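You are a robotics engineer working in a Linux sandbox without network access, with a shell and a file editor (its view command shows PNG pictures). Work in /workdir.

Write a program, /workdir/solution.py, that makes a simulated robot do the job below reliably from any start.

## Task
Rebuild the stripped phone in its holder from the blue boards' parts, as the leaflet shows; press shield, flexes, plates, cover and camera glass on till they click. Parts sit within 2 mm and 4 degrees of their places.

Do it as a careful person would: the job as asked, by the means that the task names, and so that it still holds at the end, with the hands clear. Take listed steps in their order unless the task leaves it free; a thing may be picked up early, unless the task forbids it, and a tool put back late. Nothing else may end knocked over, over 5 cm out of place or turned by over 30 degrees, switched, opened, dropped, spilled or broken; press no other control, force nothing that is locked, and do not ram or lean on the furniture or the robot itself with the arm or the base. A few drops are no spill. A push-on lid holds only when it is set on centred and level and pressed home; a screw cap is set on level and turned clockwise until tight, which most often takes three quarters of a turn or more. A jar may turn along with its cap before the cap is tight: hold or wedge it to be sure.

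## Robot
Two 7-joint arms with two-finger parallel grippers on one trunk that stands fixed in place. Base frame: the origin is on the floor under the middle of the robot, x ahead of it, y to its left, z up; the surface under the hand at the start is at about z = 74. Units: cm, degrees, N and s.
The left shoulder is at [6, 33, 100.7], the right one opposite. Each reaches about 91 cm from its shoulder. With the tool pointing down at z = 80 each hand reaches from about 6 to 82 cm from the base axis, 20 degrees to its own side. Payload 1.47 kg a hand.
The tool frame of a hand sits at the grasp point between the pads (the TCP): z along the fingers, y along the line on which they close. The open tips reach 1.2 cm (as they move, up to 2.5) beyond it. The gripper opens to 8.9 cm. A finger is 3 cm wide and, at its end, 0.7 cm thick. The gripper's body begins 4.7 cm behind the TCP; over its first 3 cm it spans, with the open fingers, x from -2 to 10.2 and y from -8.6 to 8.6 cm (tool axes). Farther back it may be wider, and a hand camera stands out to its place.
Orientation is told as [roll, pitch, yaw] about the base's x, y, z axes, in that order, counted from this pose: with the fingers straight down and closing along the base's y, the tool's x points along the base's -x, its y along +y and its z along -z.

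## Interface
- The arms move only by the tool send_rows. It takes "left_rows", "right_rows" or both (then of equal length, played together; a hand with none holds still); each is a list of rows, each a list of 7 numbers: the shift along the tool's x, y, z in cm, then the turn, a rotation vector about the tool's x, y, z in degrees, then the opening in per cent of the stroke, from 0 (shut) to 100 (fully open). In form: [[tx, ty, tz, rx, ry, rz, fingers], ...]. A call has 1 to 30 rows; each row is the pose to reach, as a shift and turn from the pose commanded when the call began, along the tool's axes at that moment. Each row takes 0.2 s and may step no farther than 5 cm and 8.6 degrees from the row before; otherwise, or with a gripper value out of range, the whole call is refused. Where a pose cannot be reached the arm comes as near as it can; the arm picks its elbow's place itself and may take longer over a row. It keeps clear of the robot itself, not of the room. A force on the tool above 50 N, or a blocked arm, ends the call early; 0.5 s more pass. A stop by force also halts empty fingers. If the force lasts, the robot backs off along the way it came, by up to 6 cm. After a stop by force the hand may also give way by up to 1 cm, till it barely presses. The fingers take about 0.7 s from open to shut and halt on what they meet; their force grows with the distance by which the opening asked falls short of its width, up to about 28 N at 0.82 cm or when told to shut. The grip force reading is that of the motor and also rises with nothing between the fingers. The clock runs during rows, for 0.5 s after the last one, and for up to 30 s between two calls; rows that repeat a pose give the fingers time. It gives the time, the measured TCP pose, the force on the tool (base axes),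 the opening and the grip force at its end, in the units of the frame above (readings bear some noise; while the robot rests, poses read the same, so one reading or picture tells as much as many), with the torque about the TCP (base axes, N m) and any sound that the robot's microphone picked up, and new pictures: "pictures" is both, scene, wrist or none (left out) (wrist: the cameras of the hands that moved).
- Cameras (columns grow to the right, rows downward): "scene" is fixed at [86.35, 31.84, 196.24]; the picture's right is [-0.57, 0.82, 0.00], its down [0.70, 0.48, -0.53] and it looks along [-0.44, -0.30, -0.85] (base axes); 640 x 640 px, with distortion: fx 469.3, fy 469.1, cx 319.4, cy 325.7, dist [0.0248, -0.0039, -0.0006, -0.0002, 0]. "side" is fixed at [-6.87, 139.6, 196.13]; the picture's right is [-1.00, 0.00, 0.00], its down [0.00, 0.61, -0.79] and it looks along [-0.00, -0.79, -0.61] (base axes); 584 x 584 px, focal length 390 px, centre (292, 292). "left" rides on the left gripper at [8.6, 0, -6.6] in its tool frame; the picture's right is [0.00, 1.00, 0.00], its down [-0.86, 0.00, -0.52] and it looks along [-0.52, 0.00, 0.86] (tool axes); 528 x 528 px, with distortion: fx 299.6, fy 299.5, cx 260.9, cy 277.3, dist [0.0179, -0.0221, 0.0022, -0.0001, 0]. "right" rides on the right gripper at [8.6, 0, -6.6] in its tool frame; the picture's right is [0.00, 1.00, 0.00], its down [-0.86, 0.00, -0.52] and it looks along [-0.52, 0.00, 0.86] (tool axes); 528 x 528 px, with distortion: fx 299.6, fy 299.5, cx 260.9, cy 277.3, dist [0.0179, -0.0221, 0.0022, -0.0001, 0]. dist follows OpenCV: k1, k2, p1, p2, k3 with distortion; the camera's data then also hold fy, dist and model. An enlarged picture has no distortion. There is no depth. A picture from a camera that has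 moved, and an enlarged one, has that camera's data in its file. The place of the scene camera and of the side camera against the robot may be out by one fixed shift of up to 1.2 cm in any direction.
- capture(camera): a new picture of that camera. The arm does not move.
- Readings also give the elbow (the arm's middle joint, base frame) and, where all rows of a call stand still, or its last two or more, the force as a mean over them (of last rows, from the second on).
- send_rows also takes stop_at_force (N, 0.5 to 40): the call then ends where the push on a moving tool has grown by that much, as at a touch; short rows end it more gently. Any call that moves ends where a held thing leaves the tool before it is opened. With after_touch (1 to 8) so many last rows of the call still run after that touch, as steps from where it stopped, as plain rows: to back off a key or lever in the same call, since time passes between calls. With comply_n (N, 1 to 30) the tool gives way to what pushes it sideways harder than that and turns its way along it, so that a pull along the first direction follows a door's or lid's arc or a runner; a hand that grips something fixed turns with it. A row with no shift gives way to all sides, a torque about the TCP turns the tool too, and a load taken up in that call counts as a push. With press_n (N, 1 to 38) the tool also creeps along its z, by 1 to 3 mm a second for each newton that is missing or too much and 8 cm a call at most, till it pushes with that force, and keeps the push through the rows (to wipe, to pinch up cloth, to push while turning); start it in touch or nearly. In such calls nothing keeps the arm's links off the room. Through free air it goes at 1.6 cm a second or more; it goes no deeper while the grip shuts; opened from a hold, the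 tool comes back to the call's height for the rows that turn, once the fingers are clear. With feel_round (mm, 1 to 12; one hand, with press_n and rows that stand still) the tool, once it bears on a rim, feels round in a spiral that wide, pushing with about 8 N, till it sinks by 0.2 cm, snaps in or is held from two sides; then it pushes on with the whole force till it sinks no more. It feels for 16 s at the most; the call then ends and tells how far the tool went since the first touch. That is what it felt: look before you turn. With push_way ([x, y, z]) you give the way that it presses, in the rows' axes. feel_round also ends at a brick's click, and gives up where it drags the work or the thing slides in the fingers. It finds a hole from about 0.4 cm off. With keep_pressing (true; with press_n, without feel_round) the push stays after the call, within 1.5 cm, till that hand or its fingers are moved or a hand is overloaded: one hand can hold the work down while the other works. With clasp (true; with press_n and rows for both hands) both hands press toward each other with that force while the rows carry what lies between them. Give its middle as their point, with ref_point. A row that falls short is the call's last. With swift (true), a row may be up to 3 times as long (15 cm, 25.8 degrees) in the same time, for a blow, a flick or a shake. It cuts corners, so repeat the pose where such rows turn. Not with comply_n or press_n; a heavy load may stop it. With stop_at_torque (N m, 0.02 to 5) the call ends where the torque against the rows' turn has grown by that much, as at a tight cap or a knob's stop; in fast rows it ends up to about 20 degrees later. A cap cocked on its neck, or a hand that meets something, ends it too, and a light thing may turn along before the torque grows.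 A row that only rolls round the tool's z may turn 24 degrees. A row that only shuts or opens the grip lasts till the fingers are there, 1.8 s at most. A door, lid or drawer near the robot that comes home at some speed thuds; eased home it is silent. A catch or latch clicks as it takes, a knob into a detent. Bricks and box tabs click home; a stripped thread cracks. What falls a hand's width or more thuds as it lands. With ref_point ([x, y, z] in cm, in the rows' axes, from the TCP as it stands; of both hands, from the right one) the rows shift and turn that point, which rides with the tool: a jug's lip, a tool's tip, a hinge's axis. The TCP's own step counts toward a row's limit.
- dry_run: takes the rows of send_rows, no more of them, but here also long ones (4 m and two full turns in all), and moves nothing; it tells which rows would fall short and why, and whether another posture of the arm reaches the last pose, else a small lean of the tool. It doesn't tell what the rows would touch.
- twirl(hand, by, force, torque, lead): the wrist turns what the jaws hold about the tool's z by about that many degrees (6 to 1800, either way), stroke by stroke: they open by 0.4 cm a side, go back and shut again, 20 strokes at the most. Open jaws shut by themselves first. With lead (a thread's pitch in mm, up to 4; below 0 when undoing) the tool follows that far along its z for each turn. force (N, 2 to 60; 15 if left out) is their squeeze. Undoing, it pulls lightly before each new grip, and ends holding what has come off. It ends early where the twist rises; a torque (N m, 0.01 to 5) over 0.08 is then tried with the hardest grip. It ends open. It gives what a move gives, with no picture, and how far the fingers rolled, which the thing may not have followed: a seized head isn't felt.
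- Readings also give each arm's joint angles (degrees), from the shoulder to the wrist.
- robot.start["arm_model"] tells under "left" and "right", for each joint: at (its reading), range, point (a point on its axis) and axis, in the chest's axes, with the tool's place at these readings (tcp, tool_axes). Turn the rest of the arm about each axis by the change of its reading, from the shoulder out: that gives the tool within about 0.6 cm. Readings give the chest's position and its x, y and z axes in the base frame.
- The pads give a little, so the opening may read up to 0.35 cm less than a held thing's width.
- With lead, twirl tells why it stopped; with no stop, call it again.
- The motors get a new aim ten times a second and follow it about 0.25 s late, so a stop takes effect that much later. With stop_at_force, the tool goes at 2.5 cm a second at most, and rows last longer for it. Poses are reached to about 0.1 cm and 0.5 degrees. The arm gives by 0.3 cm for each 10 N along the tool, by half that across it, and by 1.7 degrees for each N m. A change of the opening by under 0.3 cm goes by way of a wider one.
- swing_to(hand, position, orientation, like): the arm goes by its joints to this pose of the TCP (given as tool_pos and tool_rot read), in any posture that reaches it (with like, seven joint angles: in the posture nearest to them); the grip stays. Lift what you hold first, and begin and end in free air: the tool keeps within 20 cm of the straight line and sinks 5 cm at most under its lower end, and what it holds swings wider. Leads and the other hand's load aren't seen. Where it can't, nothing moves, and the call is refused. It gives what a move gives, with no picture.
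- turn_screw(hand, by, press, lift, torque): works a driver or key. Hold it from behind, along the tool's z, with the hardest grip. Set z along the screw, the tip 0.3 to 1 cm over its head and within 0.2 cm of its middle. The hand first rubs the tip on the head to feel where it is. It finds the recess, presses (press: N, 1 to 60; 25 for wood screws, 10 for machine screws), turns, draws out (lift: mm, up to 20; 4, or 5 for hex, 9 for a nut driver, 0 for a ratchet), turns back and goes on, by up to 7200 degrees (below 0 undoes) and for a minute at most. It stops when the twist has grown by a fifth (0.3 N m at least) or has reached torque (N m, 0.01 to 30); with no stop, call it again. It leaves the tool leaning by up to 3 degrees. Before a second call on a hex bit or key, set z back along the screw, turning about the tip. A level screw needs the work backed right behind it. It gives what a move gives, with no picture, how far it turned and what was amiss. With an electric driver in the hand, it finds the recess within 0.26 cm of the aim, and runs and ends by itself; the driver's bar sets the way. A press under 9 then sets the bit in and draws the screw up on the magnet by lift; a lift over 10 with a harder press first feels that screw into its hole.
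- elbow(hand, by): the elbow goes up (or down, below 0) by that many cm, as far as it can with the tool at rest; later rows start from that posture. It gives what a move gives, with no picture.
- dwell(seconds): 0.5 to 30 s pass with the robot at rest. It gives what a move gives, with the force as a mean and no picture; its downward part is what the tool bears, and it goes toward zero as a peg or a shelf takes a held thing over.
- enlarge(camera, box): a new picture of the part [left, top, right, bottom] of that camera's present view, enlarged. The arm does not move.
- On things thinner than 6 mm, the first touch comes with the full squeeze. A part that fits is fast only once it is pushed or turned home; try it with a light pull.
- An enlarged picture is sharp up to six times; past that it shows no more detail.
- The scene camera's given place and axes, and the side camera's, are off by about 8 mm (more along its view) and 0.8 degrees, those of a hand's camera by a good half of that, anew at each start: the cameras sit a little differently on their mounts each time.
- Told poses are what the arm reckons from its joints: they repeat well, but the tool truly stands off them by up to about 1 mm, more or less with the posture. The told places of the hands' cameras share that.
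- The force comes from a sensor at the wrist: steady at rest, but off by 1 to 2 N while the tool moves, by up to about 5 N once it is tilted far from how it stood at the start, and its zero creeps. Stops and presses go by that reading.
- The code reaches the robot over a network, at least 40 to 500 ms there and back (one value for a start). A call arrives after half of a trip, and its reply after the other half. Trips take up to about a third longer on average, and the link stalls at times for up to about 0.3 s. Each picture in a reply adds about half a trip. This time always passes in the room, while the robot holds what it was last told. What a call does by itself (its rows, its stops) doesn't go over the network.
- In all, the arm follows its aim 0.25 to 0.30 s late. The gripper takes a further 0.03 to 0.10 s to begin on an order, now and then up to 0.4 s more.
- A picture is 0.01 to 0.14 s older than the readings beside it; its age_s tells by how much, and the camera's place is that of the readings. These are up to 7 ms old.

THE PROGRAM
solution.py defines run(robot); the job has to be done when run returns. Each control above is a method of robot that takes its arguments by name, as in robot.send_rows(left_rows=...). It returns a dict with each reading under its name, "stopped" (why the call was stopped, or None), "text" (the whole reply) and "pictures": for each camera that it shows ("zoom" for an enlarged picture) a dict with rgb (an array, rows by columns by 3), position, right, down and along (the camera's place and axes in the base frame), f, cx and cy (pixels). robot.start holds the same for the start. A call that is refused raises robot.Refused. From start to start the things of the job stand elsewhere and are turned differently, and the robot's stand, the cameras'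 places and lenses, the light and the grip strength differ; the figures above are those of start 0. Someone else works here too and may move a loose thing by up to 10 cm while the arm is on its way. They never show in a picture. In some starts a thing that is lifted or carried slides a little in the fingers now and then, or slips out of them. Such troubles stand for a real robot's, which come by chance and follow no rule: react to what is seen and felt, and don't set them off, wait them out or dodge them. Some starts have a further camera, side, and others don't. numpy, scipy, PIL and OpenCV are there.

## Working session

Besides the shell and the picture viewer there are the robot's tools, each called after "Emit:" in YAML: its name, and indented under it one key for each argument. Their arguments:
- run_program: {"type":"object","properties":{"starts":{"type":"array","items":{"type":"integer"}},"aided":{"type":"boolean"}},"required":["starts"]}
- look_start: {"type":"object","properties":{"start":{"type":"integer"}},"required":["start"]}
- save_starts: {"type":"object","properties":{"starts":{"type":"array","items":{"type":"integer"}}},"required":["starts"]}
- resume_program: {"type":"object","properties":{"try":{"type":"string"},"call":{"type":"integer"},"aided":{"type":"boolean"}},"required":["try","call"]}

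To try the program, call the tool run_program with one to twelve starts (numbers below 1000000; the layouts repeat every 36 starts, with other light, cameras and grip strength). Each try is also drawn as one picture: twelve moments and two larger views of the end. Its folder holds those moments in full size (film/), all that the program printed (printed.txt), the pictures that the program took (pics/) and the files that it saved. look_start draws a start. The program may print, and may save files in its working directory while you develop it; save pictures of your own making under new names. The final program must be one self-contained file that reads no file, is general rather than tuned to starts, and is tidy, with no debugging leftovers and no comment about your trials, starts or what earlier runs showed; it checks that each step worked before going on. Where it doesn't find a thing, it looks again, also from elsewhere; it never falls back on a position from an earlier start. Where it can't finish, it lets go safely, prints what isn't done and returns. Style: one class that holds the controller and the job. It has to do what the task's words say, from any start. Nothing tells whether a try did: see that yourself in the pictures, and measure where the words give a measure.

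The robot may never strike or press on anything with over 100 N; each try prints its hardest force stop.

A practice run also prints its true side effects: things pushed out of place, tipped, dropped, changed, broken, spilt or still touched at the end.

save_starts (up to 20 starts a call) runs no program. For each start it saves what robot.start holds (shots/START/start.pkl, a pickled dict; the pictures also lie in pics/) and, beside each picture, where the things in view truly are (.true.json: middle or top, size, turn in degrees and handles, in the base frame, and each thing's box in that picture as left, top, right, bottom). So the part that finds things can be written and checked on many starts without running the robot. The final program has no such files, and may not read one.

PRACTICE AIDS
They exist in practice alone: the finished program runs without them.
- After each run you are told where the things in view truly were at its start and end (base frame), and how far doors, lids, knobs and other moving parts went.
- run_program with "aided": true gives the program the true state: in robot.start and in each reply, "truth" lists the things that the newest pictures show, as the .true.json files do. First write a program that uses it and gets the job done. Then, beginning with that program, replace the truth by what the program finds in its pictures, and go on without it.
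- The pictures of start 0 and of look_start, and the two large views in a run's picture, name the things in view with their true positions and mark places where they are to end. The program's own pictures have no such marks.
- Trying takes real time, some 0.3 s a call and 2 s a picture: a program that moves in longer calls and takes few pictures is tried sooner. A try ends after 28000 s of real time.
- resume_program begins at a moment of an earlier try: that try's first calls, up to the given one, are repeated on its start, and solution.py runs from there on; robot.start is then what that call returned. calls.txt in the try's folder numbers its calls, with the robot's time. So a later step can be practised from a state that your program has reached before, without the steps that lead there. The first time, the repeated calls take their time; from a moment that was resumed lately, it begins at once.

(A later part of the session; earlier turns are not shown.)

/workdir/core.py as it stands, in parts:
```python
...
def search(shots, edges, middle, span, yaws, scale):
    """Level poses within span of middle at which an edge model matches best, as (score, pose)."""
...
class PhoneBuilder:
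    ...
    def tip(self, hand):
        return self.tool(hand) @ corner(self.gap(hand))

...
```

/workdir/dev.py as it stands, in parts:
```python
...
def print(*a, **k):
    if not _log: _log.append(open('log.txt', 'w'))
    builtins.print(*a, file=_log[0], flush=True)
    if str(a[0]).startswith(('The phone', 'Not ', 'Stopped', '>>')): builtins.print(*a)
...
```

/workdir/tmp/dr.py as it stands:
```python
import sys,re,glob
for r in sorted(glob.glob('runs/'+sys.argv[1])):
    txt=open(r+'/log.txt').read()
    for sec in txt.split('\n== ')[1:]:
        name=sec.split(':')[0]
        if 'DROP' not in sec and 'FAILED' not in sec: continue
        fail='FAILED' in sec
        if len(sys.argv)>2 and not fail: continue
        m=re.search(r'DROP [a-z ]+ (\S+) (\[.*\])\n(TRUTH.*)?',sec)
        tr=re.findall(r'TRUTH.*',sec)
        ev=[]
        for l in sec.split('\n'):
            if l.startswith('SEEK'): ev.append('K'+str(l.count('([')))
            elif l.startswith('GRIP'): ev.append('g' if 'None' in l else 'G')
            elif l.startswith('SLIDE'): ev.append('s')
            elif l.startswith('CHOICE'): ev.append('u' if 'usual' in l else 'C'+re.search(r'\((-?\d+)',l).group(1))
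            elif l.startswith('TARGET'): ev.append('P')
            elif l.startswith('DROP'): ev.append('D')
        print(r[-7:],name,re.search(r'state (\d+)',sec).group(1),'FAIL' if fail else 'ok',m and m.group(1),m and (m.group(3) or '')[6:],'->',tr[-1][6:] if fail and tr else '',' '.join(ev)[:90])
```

Emit:
run_program:
  starts: [2,30,3,8,11,14,21,25]
  aided: true

```text
start 2: the program ran to its end; ended at 4936 s after 4290 calls; force stops 0; side effects: none; picture: runs/029_start2/film.png
truly, at the start (base frame, cm): green main board middle [64.6, 31.4, 75.5], turned -89.0 degrees; blue dock board middle [59.8, -10.6, 75.5], turned -83.0 degrees; ear speaker middle [57.1, 32.5, 75.5], turned -89.0 degrees; front camera middle [57.1, 28.3, 75.6], turned -89.0 degrees; main camera middle [57.2, 24.1, 75.7], turned -89.0 degrees; wide camera middle [61.1, 24.1, 75.7], turned -89.0 degrees; speaker box middle [60.5, -16.0, 75.6], turned -83.0 degrees; coin motor middle [61.0, -20.4, 75.5], turned -83.0 degrees; headphone jack middle [61.5, -24.3, 75.6], turned -83.0 degrees; slim battery middle [65.9, -11.3, 75.5], turned -83.0 degrees; charging coil middle [66.5, -21.5, 75.4], turned -83.0 degrees; chip shield middle [65.5, 25.4, 75.3], turned -89.0 degrees; long flex middle [71.7, -11.8, 75.2], turned -83.0 degrees; battery flex middle [71.5, -21.5, 75.2], turned -83.0 degrees; board cover plate middle [71.6, 30.7, 75.4], turned -89.0 degrees; dock cover plate middle [72.7, 24.9, 75.4], turned -89.0 degrees
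truly, at the end (base frame, cm): 
>> main boar ok 70 | dock boar FAIL board does not go home 240 | front cam ok 433 | ear speak FAIL eaker does not go home 420 | wide came FAIL amera does not go home 817 | main came FAIL amera does not go home 311 | coin moto FAIL motor does not go home 821 | headphone FAIL  jack does not go home 638 | speaker b ok 120 | battery FAIL ttery does not go home 366

start 30: the program ran to its end; ended at 2388 s after 1567 calls; force stops 1, the hardest at 50 N; side effects: none; picture: runs/029_start30/film.png
truly, at the start (base frame, cm): green main board middle [67.4, 29.2, 75.5], turned -84.0 degrees; blue dock board middle [60.4, -5.1, 75.5], turned -112.0 degrees; ear speaker middle [59.8, 29.6, 75.5], turned -84.0 degrees; front camera middle [60.3, 25.4, 75.6], turned -84.0 degrees; main camera middle [60.7, 21.3, 75.7], turned -84.0 degrees; wide camera middle [64.6, 21.6, 75.7], turned -84.0 degrees; speaker box middle [58.4, -10.1, 75.6], turned -112.0 degrees; coin motor middle [56.8, -14.2, 75.5], turned -112.0 degrees; headphone jack middle [55.4, -17.9, 75.6], turned -112.0 degrees; slim battery middle [65.5, -8.6, 75.5], turned -112.0 degrees; charging coil middle [61.1, -17.8, 75.4], turned -112.0 degrees; chip shield middle [68.8, 23.3, 75.3], turned -84.0 degrees; long flex middle [70.4, -11.8, 75.2], turned -112.0 degrees; battery flex middle [65.5, -20.2, 75.2], turned -112.0 degrees; board cover plate middle [74.5, 29.1, 75.4], turned -84.0 degrees; dock cover plate middle [76.0, 23.4, 75.4], turned -84.0 degrees
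truly, at the end (base frame, cm): green main board middle [73.7, 12.3, 75.8], turned -90.0 degrees; blue dock board middle [62.1, 8.5, 74.2], turned -3.0 degrees; ear speaker middle [74.3, 14.4, 75.9], turned -90.0 degrees; front camera middle [72.4, 14.4, 75.9], turned -90.0 degrees; main camera middle [76.4, 14.2, 76.0], turned -90.0 degrees; wide camera middle [76.4, 12.7, 76.0], turned -90.0 degrees; speaker box middle [72.4, 3.2, 75.9], turned -91.0 degrees; coin motor middle [76.5, 3.8, 75.9], turned -94.0 degrees; headphone jack middle [76.4, 2.6, 75.9], turned -90.0 degrees; slim battery middle [74.1, 7.6, 75.9], turned -90.0 degrees; charging coil middle [73.4, 6.6, 76.2], turned -90.0 degrees; chip shield middle [73.7, 12.8, 76.0], turned -91.0 degrees; long flex middle [64.0, 8.4, 74.3], turned 82.0 degrees; board cover plate middle [74.5, 29.1, 75.4], turned -84.0 degrees; dock cover plate middle [76.1, 23.4, 75.4], turned -84.0 degrees; purple back cover middle [76.5, -18.6, 75.8], turned -112.0 degrees
>> chip shie ok 56 | charging  ok 56 | battery f FAIL  flex does not go home 538 | long flex FAIL  flex does not go home 646

start 3: the program ran to its end; ended at 2000 s after 1427 calls; force stops 0; side effects: none; picture: runs/029_start3/film.png
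truly, at the start (base frame, cm): green main board middle [66.5, 30.5, 75.5], turned -92.0 degrees; blue dock board middle [55.1, -8.7, 75.5], turned -82.0 degrees; ear speaker middle [59.0, 32.0, 75.5], turned -92.0 degrees; front camera middle [58.9, 27.8, 75.6], turned -92.0 degrees; main camera middle [58.8, 23.6, 75.7], turned -92.0 degrees; wide camera middle [62.6, 23.4, 75.7], turned -92.0 degrees; speaker box middle [55.8, -14.1, 75.6], turned -82.0 degrees; coin motor middle [56.3, -18.4, 75.5], turned -82.0 degrees; headphone jack middle [56.9, -22.4, 75.6], turned -82.0 degrees; slim battery middle [61.2, -9.3, 75.5], turned -82.0 degrees; charging coil middle [61.8, -19.5, 75.4], turned -82.0 degrees; chip shield middle [67.1, 24.5, 75.3], turned -92.0 degrees; long flex middle [67.0, -9.7, 75.2], turned -82.0 degrees; battery flex middle [66.9, -19.4, 75.2], turned -82.0 degrees; board cover plate middle [73.4, 29.5, 75.4], turned -92.0 degrees; dock cover plate middle [74.3, 23.7, 75.4], turned -92.0 degrees
truly, at the end (base frame, cm): green main board middle [68.7, 12.3, 75.8], turned -90.0 degrees; blue dock board middle [69.5, 3.3, 75.9], turned -90.0 degrees; ear speaker middle [66.2, 18.7, 74.2], turned 170.0 degrees; front camera middle [67.5, 14.5, 75.9], turned -90.0 degrees; main camera middle [67.5, 20.5, 74.7], turned 76.0 degrees; wide camera middle [73.2, 12.8, 76.0], turned -86.0 degrees; speaker box middle [67.5, 3.3, 75.9], turned -90.0 degrees; coin motor middle [71.6, 3.9, 75.9], turned -19.0 degrees; headphone jack middle [71.5, 2.7, 75.9], turned -90.0 degrees; slim battery middle [69.2, 7.7, 75.9], turned -90.0 degrees; charging coil middle [61.8, -19.5, 75.4], turned -82.0 degrees; chip shield middle [67.1, 24.5, 75.3], turned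 -92.0 degrees; long flex middle [67.0, -9.7, 75.2], turned -82.0 degrees; board cover plate middle [73.4, 29.5, 75.4], turned -92.0 degrees; dock cover plate middle [74.3, 23.7, 75.4], turned -92.0 degrees; purple back cover middle [75.6, -12.6, 75.8], turned -82.0 degrees
>> main boar ok 88 | dock boar ok 82 | front cam ok 80 | ear speak FAIL eaker does not go home 398 | wide came ok 86 | main came FAIL amera does not go home 373 | coin moto ok 71 | headphone ok 55 | speaker b ok 84 | battery ok 70

start 8: the program ran to its end; ended at 2781 s after 2238 calls; force stops 0; side effects: none; picture: runs/029_start8/film.png
truly, at the start (base frame, cm): green main board middle [64.8, 24.8, 75.5], turned -87.0 degrees; blue dock board middle [62.9, -14.1, 75.5], turned -107.0 degrees; ear speaker middle [57.3, 25.5, 75.5], turned -87.0 degrees; front camera middle [57.5, 21.3, 75.6], turned -87.0 degrees; main camera middle [57.8, 17.1, 75.7], turned -87.0 degrees; wide camera middle [61.7, 17.4, 75.7], turned -87.0 degrees; speaker box middle [61.3, -19.3, 75.6], turned -107.0 degrees; coin motor middle [60.0, -23.5, 75.5], turned -107.0 degrees; headphone jack middle [58.8, -27.3, 75.6], turned -107.0 degrees; slim battery middle [68.2, -17.2, 75.5], turned -107.0 degrees; charging coil middle [64.5, -26.8, 75.4], turned -107.0 degrees; chip shield middle [66.0, 18.8, 75.3], turned -87.0 degrees; long flex middle [73.3, -20.1, 75.2], turned -107.0 degrees; battery flex middle [69.1, -28.8, 75.2], turned -107.0 degrees; board cover plate middle [71.9, 24.4, 75.4], turned -87.0 degrees; dock cover plate middle [73.2, 18.6, 75.4], turned -87.0 degrees
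truly, at the end (base frame, cm): green main board middle [62.0, 2.4, 74.2], turned -86.0 degrees; blue dock board middle [74.5, -1.8, 75.9], turned -90.0 degrees; ear speaker middle [61.9, 5.5, 74.2], turned -139.0 degrees; front camera middle [75.9, 5.1, 75.9], turned 0.0 degrees; wide camera middle [73.5, 13.5, 74.8], turned -122.0 degrees; speaker box middle [72.5, -1.8, 75.9], turned -90.0 degrees; coin motor middle [76.5, -1.2, 75.9], turned -96.0 degrees; headphone jack middle [76.5, -2.4, 75.9], turned -90.0 degrees; slim battery middle [74.2, 2.6, 76.2], turned -90.0 degrees; chip shield middle [66.0, 19.3, 75.3], turned -96.0 degrees; long flex middle [73.3, -20.1, 75.2], turned -107.0 degrees; board cover plate middle [71.9, 24.5, 75.4], turned -87.0 degrees; dock cover plate middle [73.2, 18.8, 75.4], turned -87.0 degrees; purple back cover middle [79.9, -26.4, 75.8], turned -107.0 degrees; camera glass middle [79.5, 22.7, 75.5], turned -87.0 degrees; stripped phone middle [74.5, 3.4, 75.9], turned -90.0 degrees
>> main boar ok 75 | dock boar ok 74 | front cam ok 63 | ear speak ok 79 | wide came FAIL here it can be gripped 774 | main came FAIL here it can be gripped 298 | coin moto ok 59 | headphone ok 55 | speaker b ok 78 | battery FAIL ttery does not go home 643

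start 11: the program ran to its end; ended at 1358 s after 1076 calls; force stops 0; side effects: none; picture: runs/029_start11/film.png
truly, at the start (base frame, cm): green main board middle [69.6, 21.7, 75.5], turned -96.0 degrees; blue dock board middle [55.5, -19.3, 75.5], turned -85.0 degrees; ear speaker middle [62.3, 23.6, 75.5], turned -96.0 degrees; front camera middle [61.9, 19.4, 75.6], turned -96.0 degrees; main camera middle [61.5, 15.2, 75.7], turned -96.0 degrees; wide camera middle [65.3, 14.8, 75.7], turned -96.0 degrees; speaker box middle [56.0, -24.7, 75.6], turned -85.0 degrees; coin motor middle [56.4, -29.0, 75.5], turned -85.0 degrees; headphone jack middle [56.7, -33.0, 75.6], turned -85.0 degrees; slim battery middle [61.6, -20.1, 75.5], turned -85.0 degrees; charging coil middle [61.8, -30.4, 75.4], turned -85.0 degrees; chip shield middle [69.8, 15.6, 75.3], turned -96.0 degrees; long flex middle [67.4, -20.8, 75.2], turned -85.0 degrees; battery flex middle [66.8, -30.5, 75.2], turned -85.0 degrees; board cover plate middle [76.5, 20.2, 75.4], turned -96.0 degrees; dock cover plate middle [77.0, 14.3, 75.4], turned -96.0 degrees
truly, at the end (base frame, cm): 
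>> chip shie FAIL hield does not go home 524 | charging  FAIL  coil does not go home 289

start 14: the program ran to its end; ended at 1643 s after 1257 calls; force stops 0; side effects: none; picture: runs/029_start14/film.png
truly, at the start (base frame, cm): green main board middle [65.8, 30.9, 75.5], turned -93.0 degrees; blue dock board middle [51.9, -8.3, 75.5], turned -95.0 degrees; ear speaker middle [58.3, 32.6, 75.5], turned -93.0 degrees; front camera middle [58.1, 28.4, 75.6], turned -93.0 degrees; main camera middle [57.8, 24.2, 75.7], turned -93.0 degrees; wide camera middle [61.7, 23.9, 75.7], turned -93.0 degrees; speaker box middle [51.4, -13.7, 75.6], turned -95.0 degrees; coin motor middle [51.0, -18.1, 75.5], turned -95.0 degrees; headphone jack middle [50.6, -22.1, 75.6], turned -95.0 degrees; slim battery middle [57.7, -10.3, 75.5], turned -95.0 degrees; charging coil middle [56.1, -20.4, 75.4], turned -95.0 degrees; chip shield middle [66.2, 24.9, 75.3], turned -93.0 degrees; long flex middle [63.3, -12.0, 75.2], turned -95.0 degrees; battery flex middle [61.0, -21.4, 75.2], turned -95.0 degrees; board cover plate middle [72.7, 29.7, 75.4], turned -93.0 degrees; dock cover plate middle [73.4, 23.9, 75.4], turned -93.0 degrees
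truly, at the end (base frame, cm): green main board middle [68.7, 12.3, 75.8], turned -90.0 degrees; blue dock board middle [69.5, 3.2, 75.9], turned -90.0 degrees; ear speaker middle [69.3, 14.4, 75.9], turned -90.0 degrees; front camera middle [67.5, 14.4, 75.9], turned -90.0 degrees; main camera middle [71.5, 14.2, 76.0], turned -90.0 degrees; wide camera middle [71.5, 12.7, 76.0], turned -90.0 degrees; speaker box middle [67.6, 3.2, 75.9], turned -90.0 degrees; coin motor middle [71.6, 3.8, 75.9], turned -89.0 degrees; headphone jack middle [71.5, 2.6, 75.9], turned -90.0 degrees; slim battery middle [69.2, 7.6, 75.9], turned -90.0 degrees; charging coil middle [68.3, 6.5, 76.2], turned -88.0 degrees; chip shield middle [68.2, 15.8, 75.8], turned -90.0 degrees; long flex middle [68.3, 9.2, 76.4], turned -153.0 degrees; battery flex middle [67.6, 10.5, 76.0], turned -90.0 degrees; board cover plate middle [72.7, 29.7, 75.4], turned -93.0 degrees; dock cover plate middle [73.4, 23.9, 75.4], turned -93.0 degrees
>> chip shie FAIL hield does not go home 344 | charging  ok 117 | battery f ok 59 | long flex FAIL  flex does not go home 467

start 21: the program ran to its end; ended at 1732 s after 1414 calls; force stops 0; side effects: none; picture: runs/029_start21/film.png
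truly, at the start (base frame, cm): green main board middle [66.0, 21.3, 75.5], turned -97.0 degrees; blue dock board middle [59.9, -16.0, 75.5], turned -105.0 degrees; ear speaker middle [58.7, 23.3, 75.5], turned -97.0 degrees; main camera middle [57.8, 15.0, 75.7], turned -97.0 degrees; speaker box middle [58.5, -21.2, 75.6], turned -105.0 degrees; coin motor middle [57.3, -25.5, 75.5], turned -105.0 degrees; headphone jack middle [56.2, -29.3, 75.6], turned -105.0 degrees; slim battery middle [65.3, -19.0, 75.5], turned -105.0 degrees; charging coil middle [61.9, -28.6, 75.4], turned -105.0 degrees; chip shield middle [66.1, 15.3, 75.3], turned -97.0 degrees; long flex middle [70.5, -21.6, 75.2], turned -105.0 degrees; battery flex middle [66.6, -30.5, 75.2], turned -105.0 degrees; board cover plate middle [72.9, 19.7, 75.4], turned -97.0 degrees; dock cover plate middle [73.2, 13.8, 75.4], turned -97.0 degrees; purple back cover middle [77.3, -27.7, 75.8], turned -105.0 degrees; camera glass middle [80.1, 16.7, 75.5], turned -97.0 degrees
truly, at the end (base frame, cm): main camera middle [71.4, 4.2, 76.0], turned -90.0 degrees; slim battery middle [69.1, -2.3, 75.9], turned -90.0 degrees; board cover plate middle [68.7, 2.9, 76.4], turned -89.0 degrees; purple back cover middle [69.5, -1.5, 76.1], turned -90.0 degrees; camera glass middle [71.4, 3.5, 76.7], turned -90.0 degrees; stripped phone middle [69.5, -1.5, 75.9], turned -90.0 degrees; small blue parts board middle [69.7, 17.9, 74.6], turned -97.0 degrees; large blue parts board middle [69.2, -25.5, 75.0], turned -105.0 degrees; leaflet middle [97.4, -2.0, 87.3], turned -89.0 degrees; thumb nut middle [68.2, 29.5, 75.2], turned -90.0 degrees; stop sleeve middle [63.5, 30.1, 75.3], turned -90.0 degrees;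 end stop middle [78.0, 30.3, 75.5], turned -90.0 degrees; fingerprint reader middle [59.2, 32.3, 75.5], turned -90.0 degrees; thumb nut middle [68.2, 34.7, 75.2], turned -90.0 degrees; stop sleeve middle [63.5, 34.9, 75.3], turned -90.0 degrees; end stop middle [78.0, 35.5, 75.5], turned -90.0 degrees
>> chip shie FAIL hield does not go home 552 | charging  ok 114 | battery f ok 76 | long flex ok 69 | dock plat ok 157 | board pla ok 56 | back cove ok 72 | camera gl ok 45

start 25: the program ran to its end; ended at 1094 s after 875 calls; force stops 0; side effects: none; picture: runs/029_start25/film.png
truly, at the start (base frame, cm): green main board middle [57.8, 29.2, 75.5], turned -82.0 degrees; blue dock board middle [55.2, -17.9, 75.5], turned -66.0 degrees; ear speaker middle [50.2, 29.4, 75.5], turned -82.0 degrees; front camera middle [50.8, 25.2, 75.6], turned -82.0 degrees; main camera middle [51.4, 21.1, 75.7], turned -82.0 degrees; wide camera middle [55.2, 21.6, 75.7], turned -82.0 degrees; speaker box middle [57.4, -22.8, 75.6], turned -66.0 degrees; coin motor middle [59.2, -26.8, 75.5], turned -66.0 degrees; headphone jack middle [60.9, -30.5, 75.6], turned -66.0 degrees; slim battery middle [61.3, -16.7, 75.5], turned -66.0 degrees; charging coil middle [64.8, -26.3, 75.4], turned -66.0 degrees; chip shield middle [59.4, 23.4, 75.3], turned -82.0 degrees; long flex middle [66.9, -15.4, 75.2], turned -66.0 degrees; battery flex middle [69.6, -24.8, 75.2], turned -66.0 degrees; board cover plate middle [64.9, 29.4, 75.4], turned -82.0 degrees; dock cover plate middle [66.6, 23.7, 75.4], turned -82.0 degrees
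truly, at the end (base frame, cm): green main board middle [68.7, 12.3, 75.8], turned -90.0 degrees; main camera middle [71.5, 14.3, 76.0], turned -90.0 degrees; slim battery middle [69.2, 7.7, 75.9], turned -90.0 degrees; board cover plate middle [68.8, 13.0, 76.4], turned -90.0 degrees; dock cover plate middle [69.5, 3.2, 76.4], turned -90.0 degrees; purple back cover middle [69.5, 8.5, 76.1], turned -90.0 degrees; camera glass middle [71.4, 13.5, 76.7], turned -90.0 degrees; stripped phone middle [69.5, 8.5, 75.9], turned -90.0 degrees; small blue parts board middle [62.2, 26.8, 74.6], turned -82.0 degrees; large blue parts board middle [68.4, -19.2, 75.0], turned -66.0 degrees; leaflet middle [97.5, 9.6, 87.3], turned -89.0 degrees; thumb nut middle [68.2, 39.5, 75.2], turned -90.0 degrees; end stop middle [78.0, 40.3, 75.5], turned -90.0 degrees; thumb nut middle [68.2, 44.7, 75.2], turned -90.0 degrees; end stop middle [78.0, 45.5, 75.5], turned -90.0 degrees; wide green parts board middle [71.0, 47.3, 74.7], turned -90.0 degrees
>> chip shie ok 62 | charging  ok 56 | battery f ok 138 | long flex ok 66 | dock plat ok 58 | board pla ok 74 | back cove ok 77 | camera gl ok 82
```

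```bash
cd /workdir; python3 tmp/dr.py '029_*' | cut -c1-210
```

```text
start11 chip shield 263 FAIL 0.48 [71.8, 11.2, 74.4] 82.0 159 -> [73.4, 2.8, 76.1] 100.0 180 G D K3 C-90 G P u G P s u G P s u G P s s s C-90 G P K3 u G K3 u G P K3 u G P s s s s u G 
start11 charging coil 787 FAIL 0.49 [65.0, -19.2, 74.6] -88.0 180 -> [63.6, -1.7, 74.1] -91.0 180 G D K3 u g u g K1 u g u g C0 g C0 G P K3 u g u g u g C90 g K3 C-90 g C0 g C90 g
start14 chip shield 270 FAIL 0.89 [68.1, 15.2, 76.2] -92.0 34 -> [68.2, 15.8, 75.8] -90.0 20 G D K3 u g K3 u g K3 C-90 g C90 g s s s s u g s s s s C-90 g s s s s C90 g s s s s
start14 charging coil 614 ok 0.51 [62.7, -6.3, 74.5] -96.0 16 ->  G D K3 u g u g K3 C90 G P u G P
start14 battery flex 731 ok 0.85 [65.5, 3.5, 75.5] -94.0 10 ->  G D u g u G P
start14 long flex 790 FAIL 0.92 [69.2, 4.9, 76.5] -88.0 178 -> [68.3, 9.2, 76.4] -153.0 169 G D K3 u G P s s s K3 C90 g K3 C90 g C90 g u g K3 u g K3 u g C0 g u g C0 g K3 C90 g C-90 g
_start2 main board 39 ok 0.89 [72.2, 15.6, 76.1] -84.0 24 ->  G D K1 u G P u G P
_start2 dock board 109 FAIL 0.94 [71.9, -1.3, 74.2] -61.0 0 -> [72.1, -1.3, 74.2] -69.0 0 G D K3 C-90 C-90 K3 C-90 C-90 C-90 C-90 K3 C-90 g C-90 C-90 C-90 K3 C-90 C90 C-90
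_start2 front camera 349 ok 0.1 [57.2, 29.3, 74.8] 91.0 180 ->  G D K3 u G P s s K3 u g K3 C0 g C0 G P u G P s s s s u G P s s s s u G P s s s s u G P s s
_start2 ear speaker 782 FAIL 0.21 [65.8, 10.1, 74.2] -104.0 0 -> [65.8, 10.1, 74.2] -104.0 0 K2 K3 K3 K3 u g u g u g K3 u g K3 C-90 g C90 g C-90 g K3 C90 g C-90 g C90 g C-90 g K3 C90 
_start2 wide camera 1202 FAIL 0.97 [74.0, 14.8, 76.5] -90.0 0 -> [76.4, 12.8, 76.5] -90.0 1 G D K3 u G P s s s s u G P s s s s u G P s s s s u G P s s s s u G P s s s s C-90 G P K1 u
_start2 main camera 2019 FAIL 1.0 [66.0, 21.3, 74.7] 124.0 24 -> [74.8, 11.6, 76.7] 81.0 90 G D K3 u G P u G P u g u g C0 g K3 K3 u g C90 g K3 C-90 g C0 g C-90 g
_start2 coin motor 2330 FAIL 0.67 [70.8, -5.2, 74.2] -88.0 0 -> [76.6, 4.0, 76.1] -49.0 2 G D K3 u G P s s s s u G P s s s s u G P s s s s u G P s s s s u G P s s s s u G P s s s s
_start2 headphone jack 3151 FAIL 0.74 [72.7, -4.0, 74.4] -89.0 90 -> [72.7, -4.0, 74.4] -89.0 90 G D K3 K3 C180 G K3 C90 G P K3 u g K3 K3 K3 K3 C-90 g K3 C-90 g K3 K3 C90 g K3 C90 g K3 C9
_start2 speaker box 3789 ok 0.56 [68.1, -3.6, 74.3] -87.0 0 ->  G D K2 u G P s s s s u G P
_start2 battery 3909 FAIL 0.43 [69.5, -3.1, 74.4] -90.0 4 -> [69.3, -2.9, 74.3] -88.0 2 G D K2 C90 g C-90 g K1 C90 g C90 g C90 G P u G P s K3 u g s u g s s s u g s s s s u g
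start21 chip shield 270 FAIL 0.14 [66.1, 13.6, 74.6] 86.0 180 -> [68.6, 2.9, 76.1] 92.0 180 G D K3 C90 G P u G P s u g C-90 G P u G P s u G P s s s s C-90 G P u G P s s s s u G P s s
start21 charging coil 822 ok 0.51 [64.9, -16.4, 75.3] -92.0 24 ->  G D u g u g K3 C90 G P u G P
start21 battery flex 936 ok 0.16 [66.3, -27.8, 74.6] -82.0 10 ->  G D K3 C-90 G P u G P
start21 long flex 1012 ok 0.32 [70.5, -15.6, 74.5] -106.0 4 ->  G D K3 u G P
start21 dock plate 1081 ok 0.37 [72.2, 8.4, 74.4] -104.0 7 ->  G D K3 C-90 C-90 K3 C-90 C0 G K3 C90 G P u G P
start21 board plate 1238 ok 0.13 [72.8, 19.6, 75.4] -96.0 0 ->  G D K1 u G P
start21 back cover 1294 ok 0.68 [73.2, -7.9, 75.7] -98.0 24 ->  G D K3 u G P u G P
start21 camera glass 1366 ok 0.41 [77.2, 12.2, 74.7] -91.0 0 ->  G D u G P
start25 chip shield 262 ok 0.38 [61.5, 21.1, 74.6] -84.0 0 ->  G D K3 u G P
start25 charging coil 324 ok 0.47 [66.1, -13.3, 75.5] -76.0 0 ->  G D K3 u G P
start25 battery flex 380 ok 0.4 [68.9, -13.9, 74.6] -54.0 10 ->  G D K3 u g C-90 G P K3 K3 u G P u G P
start25 long flex 518 ok 0.43 [68.1, -6.6, 74.5] -75.0 4 ->  G D K3 u G P
start25 dock plate 584 ok 0.92 [69.0, 6.7, 76.4] -89.0 0 ->  G D K3 u G P
start25 board plate 642 ok 0.36 [66.0, 24.7, 75.3] -83.0 21 ->  G D K2 C-90 G P u G P
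start25 back cover 716 ok 0.35 [73.8, -8.5, 75.2] -71.0 6 ->  G D K3 u G P u G P
start25 camera glass 793 ok 0.28 [72.5, 26.5, 75.3] -87.0 25 ->  G D K2 C-90 G P u G P
_start3 main board 39 ok 0.21 [66.9, 27.4, 74.7] -93.0 0 ->  G D K2 C90 G P u G P
_start3 dock board 127 ok 0.87 [67.5, 0.9, 75.8] -73.0 15 ->  G D K3 u G P u G P
_start3 front camera 209 ok 0.63 [62.9, 20.3, 74.3] -97.0 0 ->  G D K3 C90 G P u G P
_start3 ear speaker 289 FAIL 0.59 [66.4, 18.6, 74.2] 174.0 180 -> [66.4, 18.6, 74.2] 174.0 180 G D K3 u g s K3 u g u g C-90 g C90 g K3 C0 g C-90 g K3 C-90 g K3 C90 g K3 C90 g K3 u g C0 
_start3 wide camera 687 ok 0.74 [67.9, 17.5, 74.6] -95.0 22 ->  G D K3 C90 G P u G P
_start3 main camera 773 FAIL 0.79 [67.5, 20.5, 74.7] 76.0 38 -> [67.5, 20.5, 74.7] 76.0 38 G D C-90 g u g K3 u g u g C0 g C0 g K3 u g C0 g C0 g K3 C0 g K3 K3 C90 g K3 C90 g C180 g
_start3 coin motor 1146 ok 0.37 [60.1, -12.0, 76.0] -80.0 0 ->  G D K1 u G P u G P
_start3 headphone jack 1217 ok 0.63 [65.4, -7.5, 74.8] -83.0 0 ->  G D K3 u G P
_start3 speaker box 1272 ok 0.79 [64.6, -1.0, 74.3] -89.0 0 ->  G D K3 C0 G P u G P
_start3 battery 1356 ok 0.25 [62.2, -5.6, 75.1] -84.0 18 ->  G D K1 u G P u G P
start30 chip shield 271 ok 0.35 [70.0, 21.0, 74.6] -85.0 0 ->  G D K3 u G P
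start30 charging coil 327 ok 0.47 [65.8, -8.1, 75.4] -103.0 0 ->  G D K3 u G P
start30 battery flex 383 FAIL 0.61 [69.3, -4.0, 74.2] -16.0 180 -> [64.0, 8.5, 74.4] -88.0 90 G D K3 u g K3 u g K3 K3 C90 g C180 g C90 g C90 g K3 C90 g C180 g C90 G P K3 K3 u g K1 K3 K
start30 long flex 921 FAIL 0.89 [74.6, 4.7, 76.4] -91.0 176 -> [64.0, 8.4, 74.3] 82.0 173 G D K3 u G P K3 K3 C180 G P K3 C90 G P K3 K3 C180 g C180 g K3 C180 g K3 C-90 g C-90 g K3 K
_start8 main board 39 ok 0.36 [67.5, 19.6, 75.3] -89.0 20 ->  G D K3 C0 G P u G P
_start8 dock board 114 ok 0.58 [68.5, -8.0, 74.2] -101.0 0 ->  G D K3 C90 G u G P
_start8 front camera 188 ok 0.27 [60.2, 19.5, 74.8] -84.0 0 ->  G D K3 u G P
_start8 ear speaker 251 ok 0.59 [66.6, 17.1, 74.7] -80.0 0 ->  G D K3 C-90 G P u G P
_start8 wide camera 330 FAIL 0.68 [73.5, 13.5, 74.8] -122.0 90 -> [73.5, 13.5, 74.8] -122.0 90 G D u g u g K3 C-90 g K3 u g K3 u g K3 C-90 g K3 C0 g C0 g K3 K3 K3 C90 G K1 K3 K3 C90 g K
_start8 main camera 1104 FAIL None None -> [54.3, 23.1, 74.5] -4.0 162 K3 K3 K3 C90 g C90 g C90 g K3 C90 g K3 K3 K3 K3
_start8 coin motor 1402 ok 0.57 [69.0, -11.0, 74.2] -101.0 0 ->  G D K3 u G P
_start8 headphone jack 1461 ok 0.24 [62.3, -22.5, 74.8] -101.0 0 ->  G D K3 u G P
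_start8 speaker box 1516 ok 0.66 [68.0, -8.9, 74.3] -30.0 0 ->  G D K3 u G P u G P
_start8 battery 1594 FAIL 0.95 [73.3, -1.0, 76.5] -92.0 10 -> [74.2, 2.6, 76.2] -90.0 5 G D K2 u G P u G P s s s s u g s s s s u G P s s s s u G P s s s s u G P s s s s C90 G P u
```

```bash
cd /workdir; python3 - <<'E'
import glob,re
n=0
for r in sorted(glob.glob('runs/0*_start*')):
    k=int(r[5:8])
    if k in (27,29) or k<15: continue
    import os
    f=r+'/log.txt' if os.path.exists(r+'/log.txt') else r+'/printed.txt'
    txt=open(f).read()
    if 'DROP' in txt: continue
    n+=1
    for sec in txt.split('\n== ')[1:]:
        name=sec.split(':')[0]; L=sec.split('\n')
        for i,l in enumerate(L):
            if 'left the tool' in l or 'thud' in l:
                prev=[x for x in L[:i] if x.startswith('#') and 'tip' in x][-1]
                ev=' '.join('K' if x.startswith('SEEK') else ('g' if 'None' in x else 'G') if x.startswith('GRIP') else 'P' if x.startswith('TARGET') else 's' if x.startswith('SLIDE') else 'D' if x is l else '' for x in L).split()
                tt=lambda s: re.search(r't(\d\S+)',s).group(1); tip=lambda s: re.search(r'tip (\[[^]]*\])',s).group(1)
                print(r[5:],name,tt(prev),tt(l),re.sub(r'\s+',' ',tip(prev)),re.sub(r'\s+',' ',tip(l)),''.join(ev)[:40], [re.sub(r'^.*?\) ','',x)[:60] for x in L if x.startswith('SEEK')][:1])
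print(n)
E
```

```text
021_start11 charging coil 343.9 345.1 [ 61.72 -30.402 75.339] [ 61.659 -30.406 76.096] DgGP []
021_start4 main board 59.2 60.1 [74.223 7.412 76.827] [74.138 7.337 76.828] GDKGKgGP ['SEEK main board [73.654  7.301 75.313] [([73.44, 8.45, 75.54']
021_start4 main board 79.0 80.2 [73.741 8.679 77.142] [74.322 8.881 76.851] GKGDKgGP ['SEEK main board [73.654  7.301 75.313] [([73.44, 8.45, 75.54']
021_start4 main board 109.0 111.3 [74.229 7.67 76.858] [74.233 7.304 75.882] GKGKgGPD ['SEEK main board [73.654  7.301 75.313] [([73.44, 8.45, 75.54']
021_start6 long flex 439.2 441.3 [ 67.215 -12.381 76.999] [70.03 -0.173 77.061] GDKggggg ['SEEK long flex [69.957 -0.146 75.334] [([71.83, 8.39, 75.7],']
021_start9 battery flex 346.3 347.2 [ 66.632 -19.043 76.997] [ 66.67 -18.702 76.995] GDKKKggggg ['SEEK battery flex [ 66.674 -18.671  75.271] [([70.67, -7.36,']
023_start24 chip shield 345.7 346.7 [73.834 2.86 77.049] [73.834 2.86 77.059] GDKGP ['SEEK chip shield [73.709  2.883 75.307] [([73.26, 2.51, 76.1']
023_start29 main board 74.9 77.4 [65.368 24.966 75.067] [65.359 24.878 77.092] DgGP []
024_start37 coin motor 269.6 271.0 [ 53.817 -15.04 77.183] [ 56.849 -11.749 77.063] GDKKKK ['[([61.5, -22.36, 75.15], -108, 10)]']
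024_start60 coin motor 224.6 226.2 [ 59.006 -23.65 75.396] [ 59.017 -23.641 75.397] DgKKKK ['[([58.9, -23.54, 74.88], -107, 23), ([60.35, -23.87, 74.66],']
024_start61 speaker box 340.8 343.2 [ 57.447 -22.857 75.508] [ 57.417 -22.838 77.466] DgGP []
028_start64 main board 160.8 162.8 [74.238 7.374 76.017] [74.272 7.339 76.169] GPssssDgssssgssssgssssgssssg []
028_start64 main board 250.2 251.1 [74.328 7.218 76.252] [74.274 7.341 76.204] GPssssgssssDgssssgssssgssssg []
028_start64 main board 338.2 339.9 [74.143 7.34 76.026] [74.208 7.263 76.183] GPssssgssssgssssDgssssgssssg []
028_start64 main board 420.0 421.4 [74.228 7.252 76.163] [74.143 7.446 76.369] GPssssgssssgssssgssssDgssssg []
63
```

```bash
cd /workdir; python3 - <<'E'
import glob,re,os,collections
C=collections.Counter()
for r in sorted(glob.glob('runs/0*_start*')):
    k=int(r[5:8])
    if k in (27,29) or k<20: continue
    f=r+'/log.txt' if os.path.exists(r+'/log.txt') else r+'/printed.txt'
    txt=open(f).read()
    if 'DROP' in txt: continue
    C[k]+=1
    for sec in txt.split('\n== ')[1:]:
        name=sec.split(':')[0]; L=sec.split('\n')
        ev=''.join('K' if x.startswith('SEEK') else ('g' if 'None' in x else 'G') if x.startswith('GRIP') else 'P' if x.startswith('TARGET') else 's' if x.startswith('SLIDE') else 'D' if 'left the tool' in x else '' for x in L)
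        if re.search('[gKD]|GG',ev): print(r[5:],name,ev[:40])
print(C)
E
```

```text
021_start11 charging coil DgGP
021_start4 main board GDKGDKgGPD
021_start6 long flex GDKggggg
021_start9 battery flex GDKKKggggg
023_start24 chip shield GDKGP
023_start25 dock board GPKGP
023_start27 charging coil GPKGP
023_start29 main board DgGP
024_start37 coin motor GDKKKK
024_start60 coin motor DgKKKK
024_start61 main camera gKGP
024_start61 speaker box DgGP
028_start64 main board GPssssDgssssDgssssDgssssDgssssg
028_start74 long flex GPsssgGP
028_start75 board plate gGP
Counter({21: 12, 23: 12, 28: 12, 22: 6, 24: 6, 26: 6, 20: 1, 25: 1})
```

```bash
cd /workdir; grep -n -B7 -A3 -E "above 50|force on the tool|50 N" runs/029_start30/log.txt | sed -E 's/ +/ /g' | cut -c1-330 | head -40; grep -h -E "REFUSED|out of reach|blocked" runs/029_*/log.txt | sed -E 's/^#.*J \[[^]]*\]//; s/[0-9.-]+/N/g' | sort | uniq -c | sort -rn | cut -c1-220 | head
```

```text
8- fit f004_ q=0.99 d=[-0.233 -0.676 0.849 0.031 -0.025 0.03 ] at [ 64.874 -17.711 106.976] -90.04
9- fit f005_ q=0.96 d=[ 0.115 -0.092 0. 0. 0. 0.323] at [ 68.622 -15.322 74.5 ] -111.68
10- fit f006_ q=1.00 d=[0.079 0.012 0. 0. 0. 0.014] at [74.512 8.588 75.65 ] -89.99
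11-#9 t19.5 l tip [53.993 30.02 89.982] yaw -90.0 tilt [-14. 0.] gap 5.98 0.0N F [-0.3, -0.1, 0.4] E [ 7 31 130] J [-16 -9 20 148 3 10 2] 
12-#10 t22.2 r tip [ 60.024 -11.94 84.48 ] yaw -111.6 tilt [ 0.3 -0. ] gap 5.98 0.1N F [-0.4, 0.1, 0.0] E [ 17 -25 127] J [ 40 17 -12 122 -74 31 114] 
13-#11 t24.0 r tip [ 60.375 -12.014 76.096] yaw -111.7 tilt [ 0.2 -0. ] gap 1.05 0.1N F [0.1, 0.0, 0.2] E [ 21 -22 124] J [ 41 29 -13 119 -85 28 129] 
14-#12 t25.0 r tip [ 60.27 -12.021 76.084] yaw -111.6 tilt [0.1 0. ] gap 1.05 0.1N F [0.0, -0.2, 0.0] E [ 21 -22 124] J [ 41 29 -13 119 -85 28 129] 
15:#13 t27.7 r tip [ 60.29 -12.031 74.494] yaw -111.6 tilt [0.1 0. ] gap 1.05 0.0N F [0.1, -0.2, 0.4] E [ 22 -21 123] J [ 41 31 -14 118 -87 27 132] stopped in row 9 (right hand): the force on the tool changed by as much as 
16-#14 t28.9 r tip [ 60.29 -12.001 76.484] yaw -111.6 tilt [0.1 0. ] gap 1.05 0.0N F [-0.4, 0.0, -0.2] E [ 21 -22 124] J [ 40 28 -13 119 -84 28 128] 
17-#15 t30.5 r tip [ 60.256 -12.01 84.973] yaw -111.6 tilt [ 0. -0.] gap 1.05 0.1N F [-0.2, -0.2, -0.1] E [ 17 -25 127] J [ 39 16 -11 122 -72 32 112] 
18-#16 t32.7 r tip [74.196 7.809 84.218] yaw -90.1 tilt [-0.4 -0. ] gap 1.05 0.1N F [-0.2, -0.3, 0.1] E [ 25 -14 115] J [ 49 53 -22 74 -27 22 63] 
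19-#17 t34.3 r tip [74.176 7.782 77.231] yaw -90.1 tilt [-0.2 0.1] gap 1.05 0.0N F [-0.3, 0.0, 0.0] E [ 26 -13 111] J [ 50 61 -25 72 -28 17 68] 
20-#18 t35.3 r tip [74.181 7.776 77.23 ] yaw -90.1 tilt [-0.3 0.1] gap 1.05 0.0N F [-0.3, -0.1, 0.3] E [ 26 -13 111] J [ 50 61 -25 72 -28 17 68] 
21- fit f007_ q=1.00 d=[ 0.076 -0.051 -0.064 0.202 0.125 -0.007] at [74.461 8.512 75.586] -89.99
22-#20 t36.8 r tip [74.181 7.762 77.23 ] yaw -90.1 tilt [-0.3 0.1] gap 1.05 0.0N F [-0.3, 0.0, 0.1] E [ 26 -13 111] J [ 50 61 -25 72 -28 17 68] 
23-#21 t37.9 r tip [74.156 7.776 77.241] yaw -90.1 tilt [-0.2 0.1] gap 1.05 0.0N F [-0.5, -0.1, 0.0] E [ 26 -13 111] J [ 50 61 -25 72 -28 16 68] 
24:#22 t40.6 r tip [74.131 7.752 75.65 ] yaw -90.1 tilt [-0.3 0.1] gap 1.05 0.0N F [-0.1, 0.0, 0.6] E [ 26 -13 110] J [ 50 63 -26 72 -28 16 69] stopped in row 10 (right hand): the force on the tool changed by as much as
25-#23 t41.8 r tip [74.091 7.682 77.63 ] yaw -90.1 tilt [-0.3 0.1] gap 1.05 0.0N F [-0.3, -0.3, -0.2] E [ 26 -13 111] J [ 50 60 -25 73 -28 17 68] 
26-#24 t43.4 r tip [74.091 7.692 84.97 ] yaw -90.1 tilt [-0.3 0.1] gap 1.05 0.0N F [-0.2, -0.1, 0.3] E [ 24 -15 115] J [ 49 52 -22 74 -27 22 62] 
27-#25 t46.2 r tip [ 53.971 -30.056 89.977] yaw -89.8 tilt [-14. 0.1] gap 1.05 0.1N F [-0.6, 0.1, 0.4] E [ 6 -35 130] J [ 28 -11 -26 147 -23 12 22] 
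28-#26 t48.4 l tip [63.595 25.742 84.497] yaw -84.3 tilt [-0.1 -0.2] gap 5.98 0.1N F [-0.3, -0.4, 0.5] E [ 20 28 126] J [ 20 20 1 131 57 -22 -35] 
29-#27 t50.2 l tip [63.892 25.718 76.253] yaw -84.2 tilt [ 0. -0.1] gap 1.05 0.0N F [-0.1, 0.1, 0.8] E [ 26 29 122] J [ 9 34 10 131 38 -34 -20] 
30-#28 t51.3 l tip [63.908 25.773 76.132] yaw -84.2 tilt [-0.1 -0.1] gap 1.05 0.1N F [-0.4, 0.3, 0.1] E [ 26 29 122] J [ 9 34 10 131 38 -34 -20] 
31:#29 t53.9 l tip [63.858 25.793 74.522] yaw -84.2 tilt [-0.1 -0.1] gap 1.05 0.0N F [-0.2, 0.1, 0.4] E [ 27 29 121] J [ 8 37 11 131 36 -36 -18] stopped in row 9 (left hand): the force on the tool changed by as much as w
32-#30 t55.1 l tip [63.858 25.803 76.492] yaw -84.2 tilt [-0.1 -0.1] gap 1.05 0.1N F [-0.5, 0.1, 0.3] E [ 26 29 122] J [ 9 33 10 132 38 -34 -20] 
33-#31 t56.6 l tip [63.838 25.756 85.092] yaw -84.3 tilt [-0.1 -0.3] gap 1.05 0.1N F [0.1, -0.1, -0.1] E [ 19 27 127] J [ 23 19 -2 130 59 -21 -37] 
34-#32 t60.5 l tip [74.356 7.73 84.161] yaw -90.0 tilt [-0.2 -0. ] gap 1.05 0.0N F [-0.4, -0.2, 0.4] E [ 28 29 120] J [ 6 39 18 93 -81 22 86] 
35-#33 t61.9 l tip [74.38 7.75 77.322] yaw -90.0 tilt [-0.1 -0. ] gap 1.05 0.0N F [0.0, 0.4, 0.8] E [ 30 28 117] J [ 10 46 12 90 -92 20 99] 
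36-#34 t63.0 l tip [74.331 7.719 77.24 ] yaw -90.1 tilt [-0.3 -0. ] gap 1.05 0.0N F [-0.3, 0.2, 0.1] E [ 30 28 117] J [ 10 46 12 90 -92 20 99] 
37- fit f008_ q=1.00 d=[-0.029 -0.073 -0.021 0.294 -0.367 -0.019] at [74.554 8.535 75.629] -90.03
38-#36 t64.7 l tip [74.331 7.729 77.24 ] yaw -90.1 tilt [-0.3 -0. ] gap 1.05 0.1N F [-0.4, 0.2, 0.2] E [ 30 28 117] J [ 10 46 12 90 -92 20 99] 
39-#37 t65.7 l tip [74.331 7.729 77.24 ] yaw -90.1 tilt [-0.3 -0. ] gap 1.05 0.2N F [-0.4, 0.1, 0.2] E [ 30 28 117] J [ 10 46 12 90 -92 20 99] 
40:#38 t68.4 l tip [74.271 7.72 75.68 ] yaw -90.0 tilt [-0.3 -0. ] gap 1.05 0.1N F [-0.2, 0.0, 0.6] E [ 31 27 116] J [ 11 48 12 89 -94 19 102] stopped in row 9 (left hand): the force on the tool changed by as much as w
41-#39 t69.6 l tip [74.231 7.7 77.68 ] yaw -90.0 tilt [-0.3 -0. ] gap 1.05 0.1N F [-0.1, 0.1, 0.4] E [ 30 28 118] J [ 10 46 12 90 -91 20 98] 
42-== main board: state 39 t=69.6
43-#40 t71.0 l tip [74.16 7.773 84.912] yaw -90.0 tilt [-0.1 0.1] gap 1.05 0.1N F [-0.5, 0.1, -0.1] E [ 27 29 121] J [ 7 37 16 94 -79 22 86] 
--
59-#54 t90.2 l tip [74.166 12.345 75.859] yaw -90.2 tilt [0.1 0.1] gap 2.69 8.2N F [-0.6, 0.4, 0.7] E [ 26 15 114] J [ 47 54 -24 94 75 -7 -38] 
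60-#55 t92.5 l tip [74.064 12.345 77.25 ] yaw -89.8 tilt [0.1 0.1] gap 4.55 0.1N F [-0.4, 0.1, 0.2] E [ 25 14 114] J [ 51 53 -29 95 73 -5 -34] 
61- fit f012_main_board q=0.94 d=[ 0.057 -0.017 -0.028 -0.024 0.093 0.151] at [74.537 8.477 75.601] -89.88
     31   right hand out of reach, approached as far as the arm can: row N (row N: the arm is stretched; short by N cm and N degrees)
     20 REFUSED swing_to it found no way there; nothing moved
      3   left hand out of reach, approached as far as the arm can: row N (row N: the arm is stretched; short by N cm and N degrees)
      2   right hand out of reach, approached as far as the arm can: row N (row N: the arm would meet the other arm; short by N cm and N degrees)
      1  stopped in row N (right hand): the arm was blocked; the commanded pose is n
```

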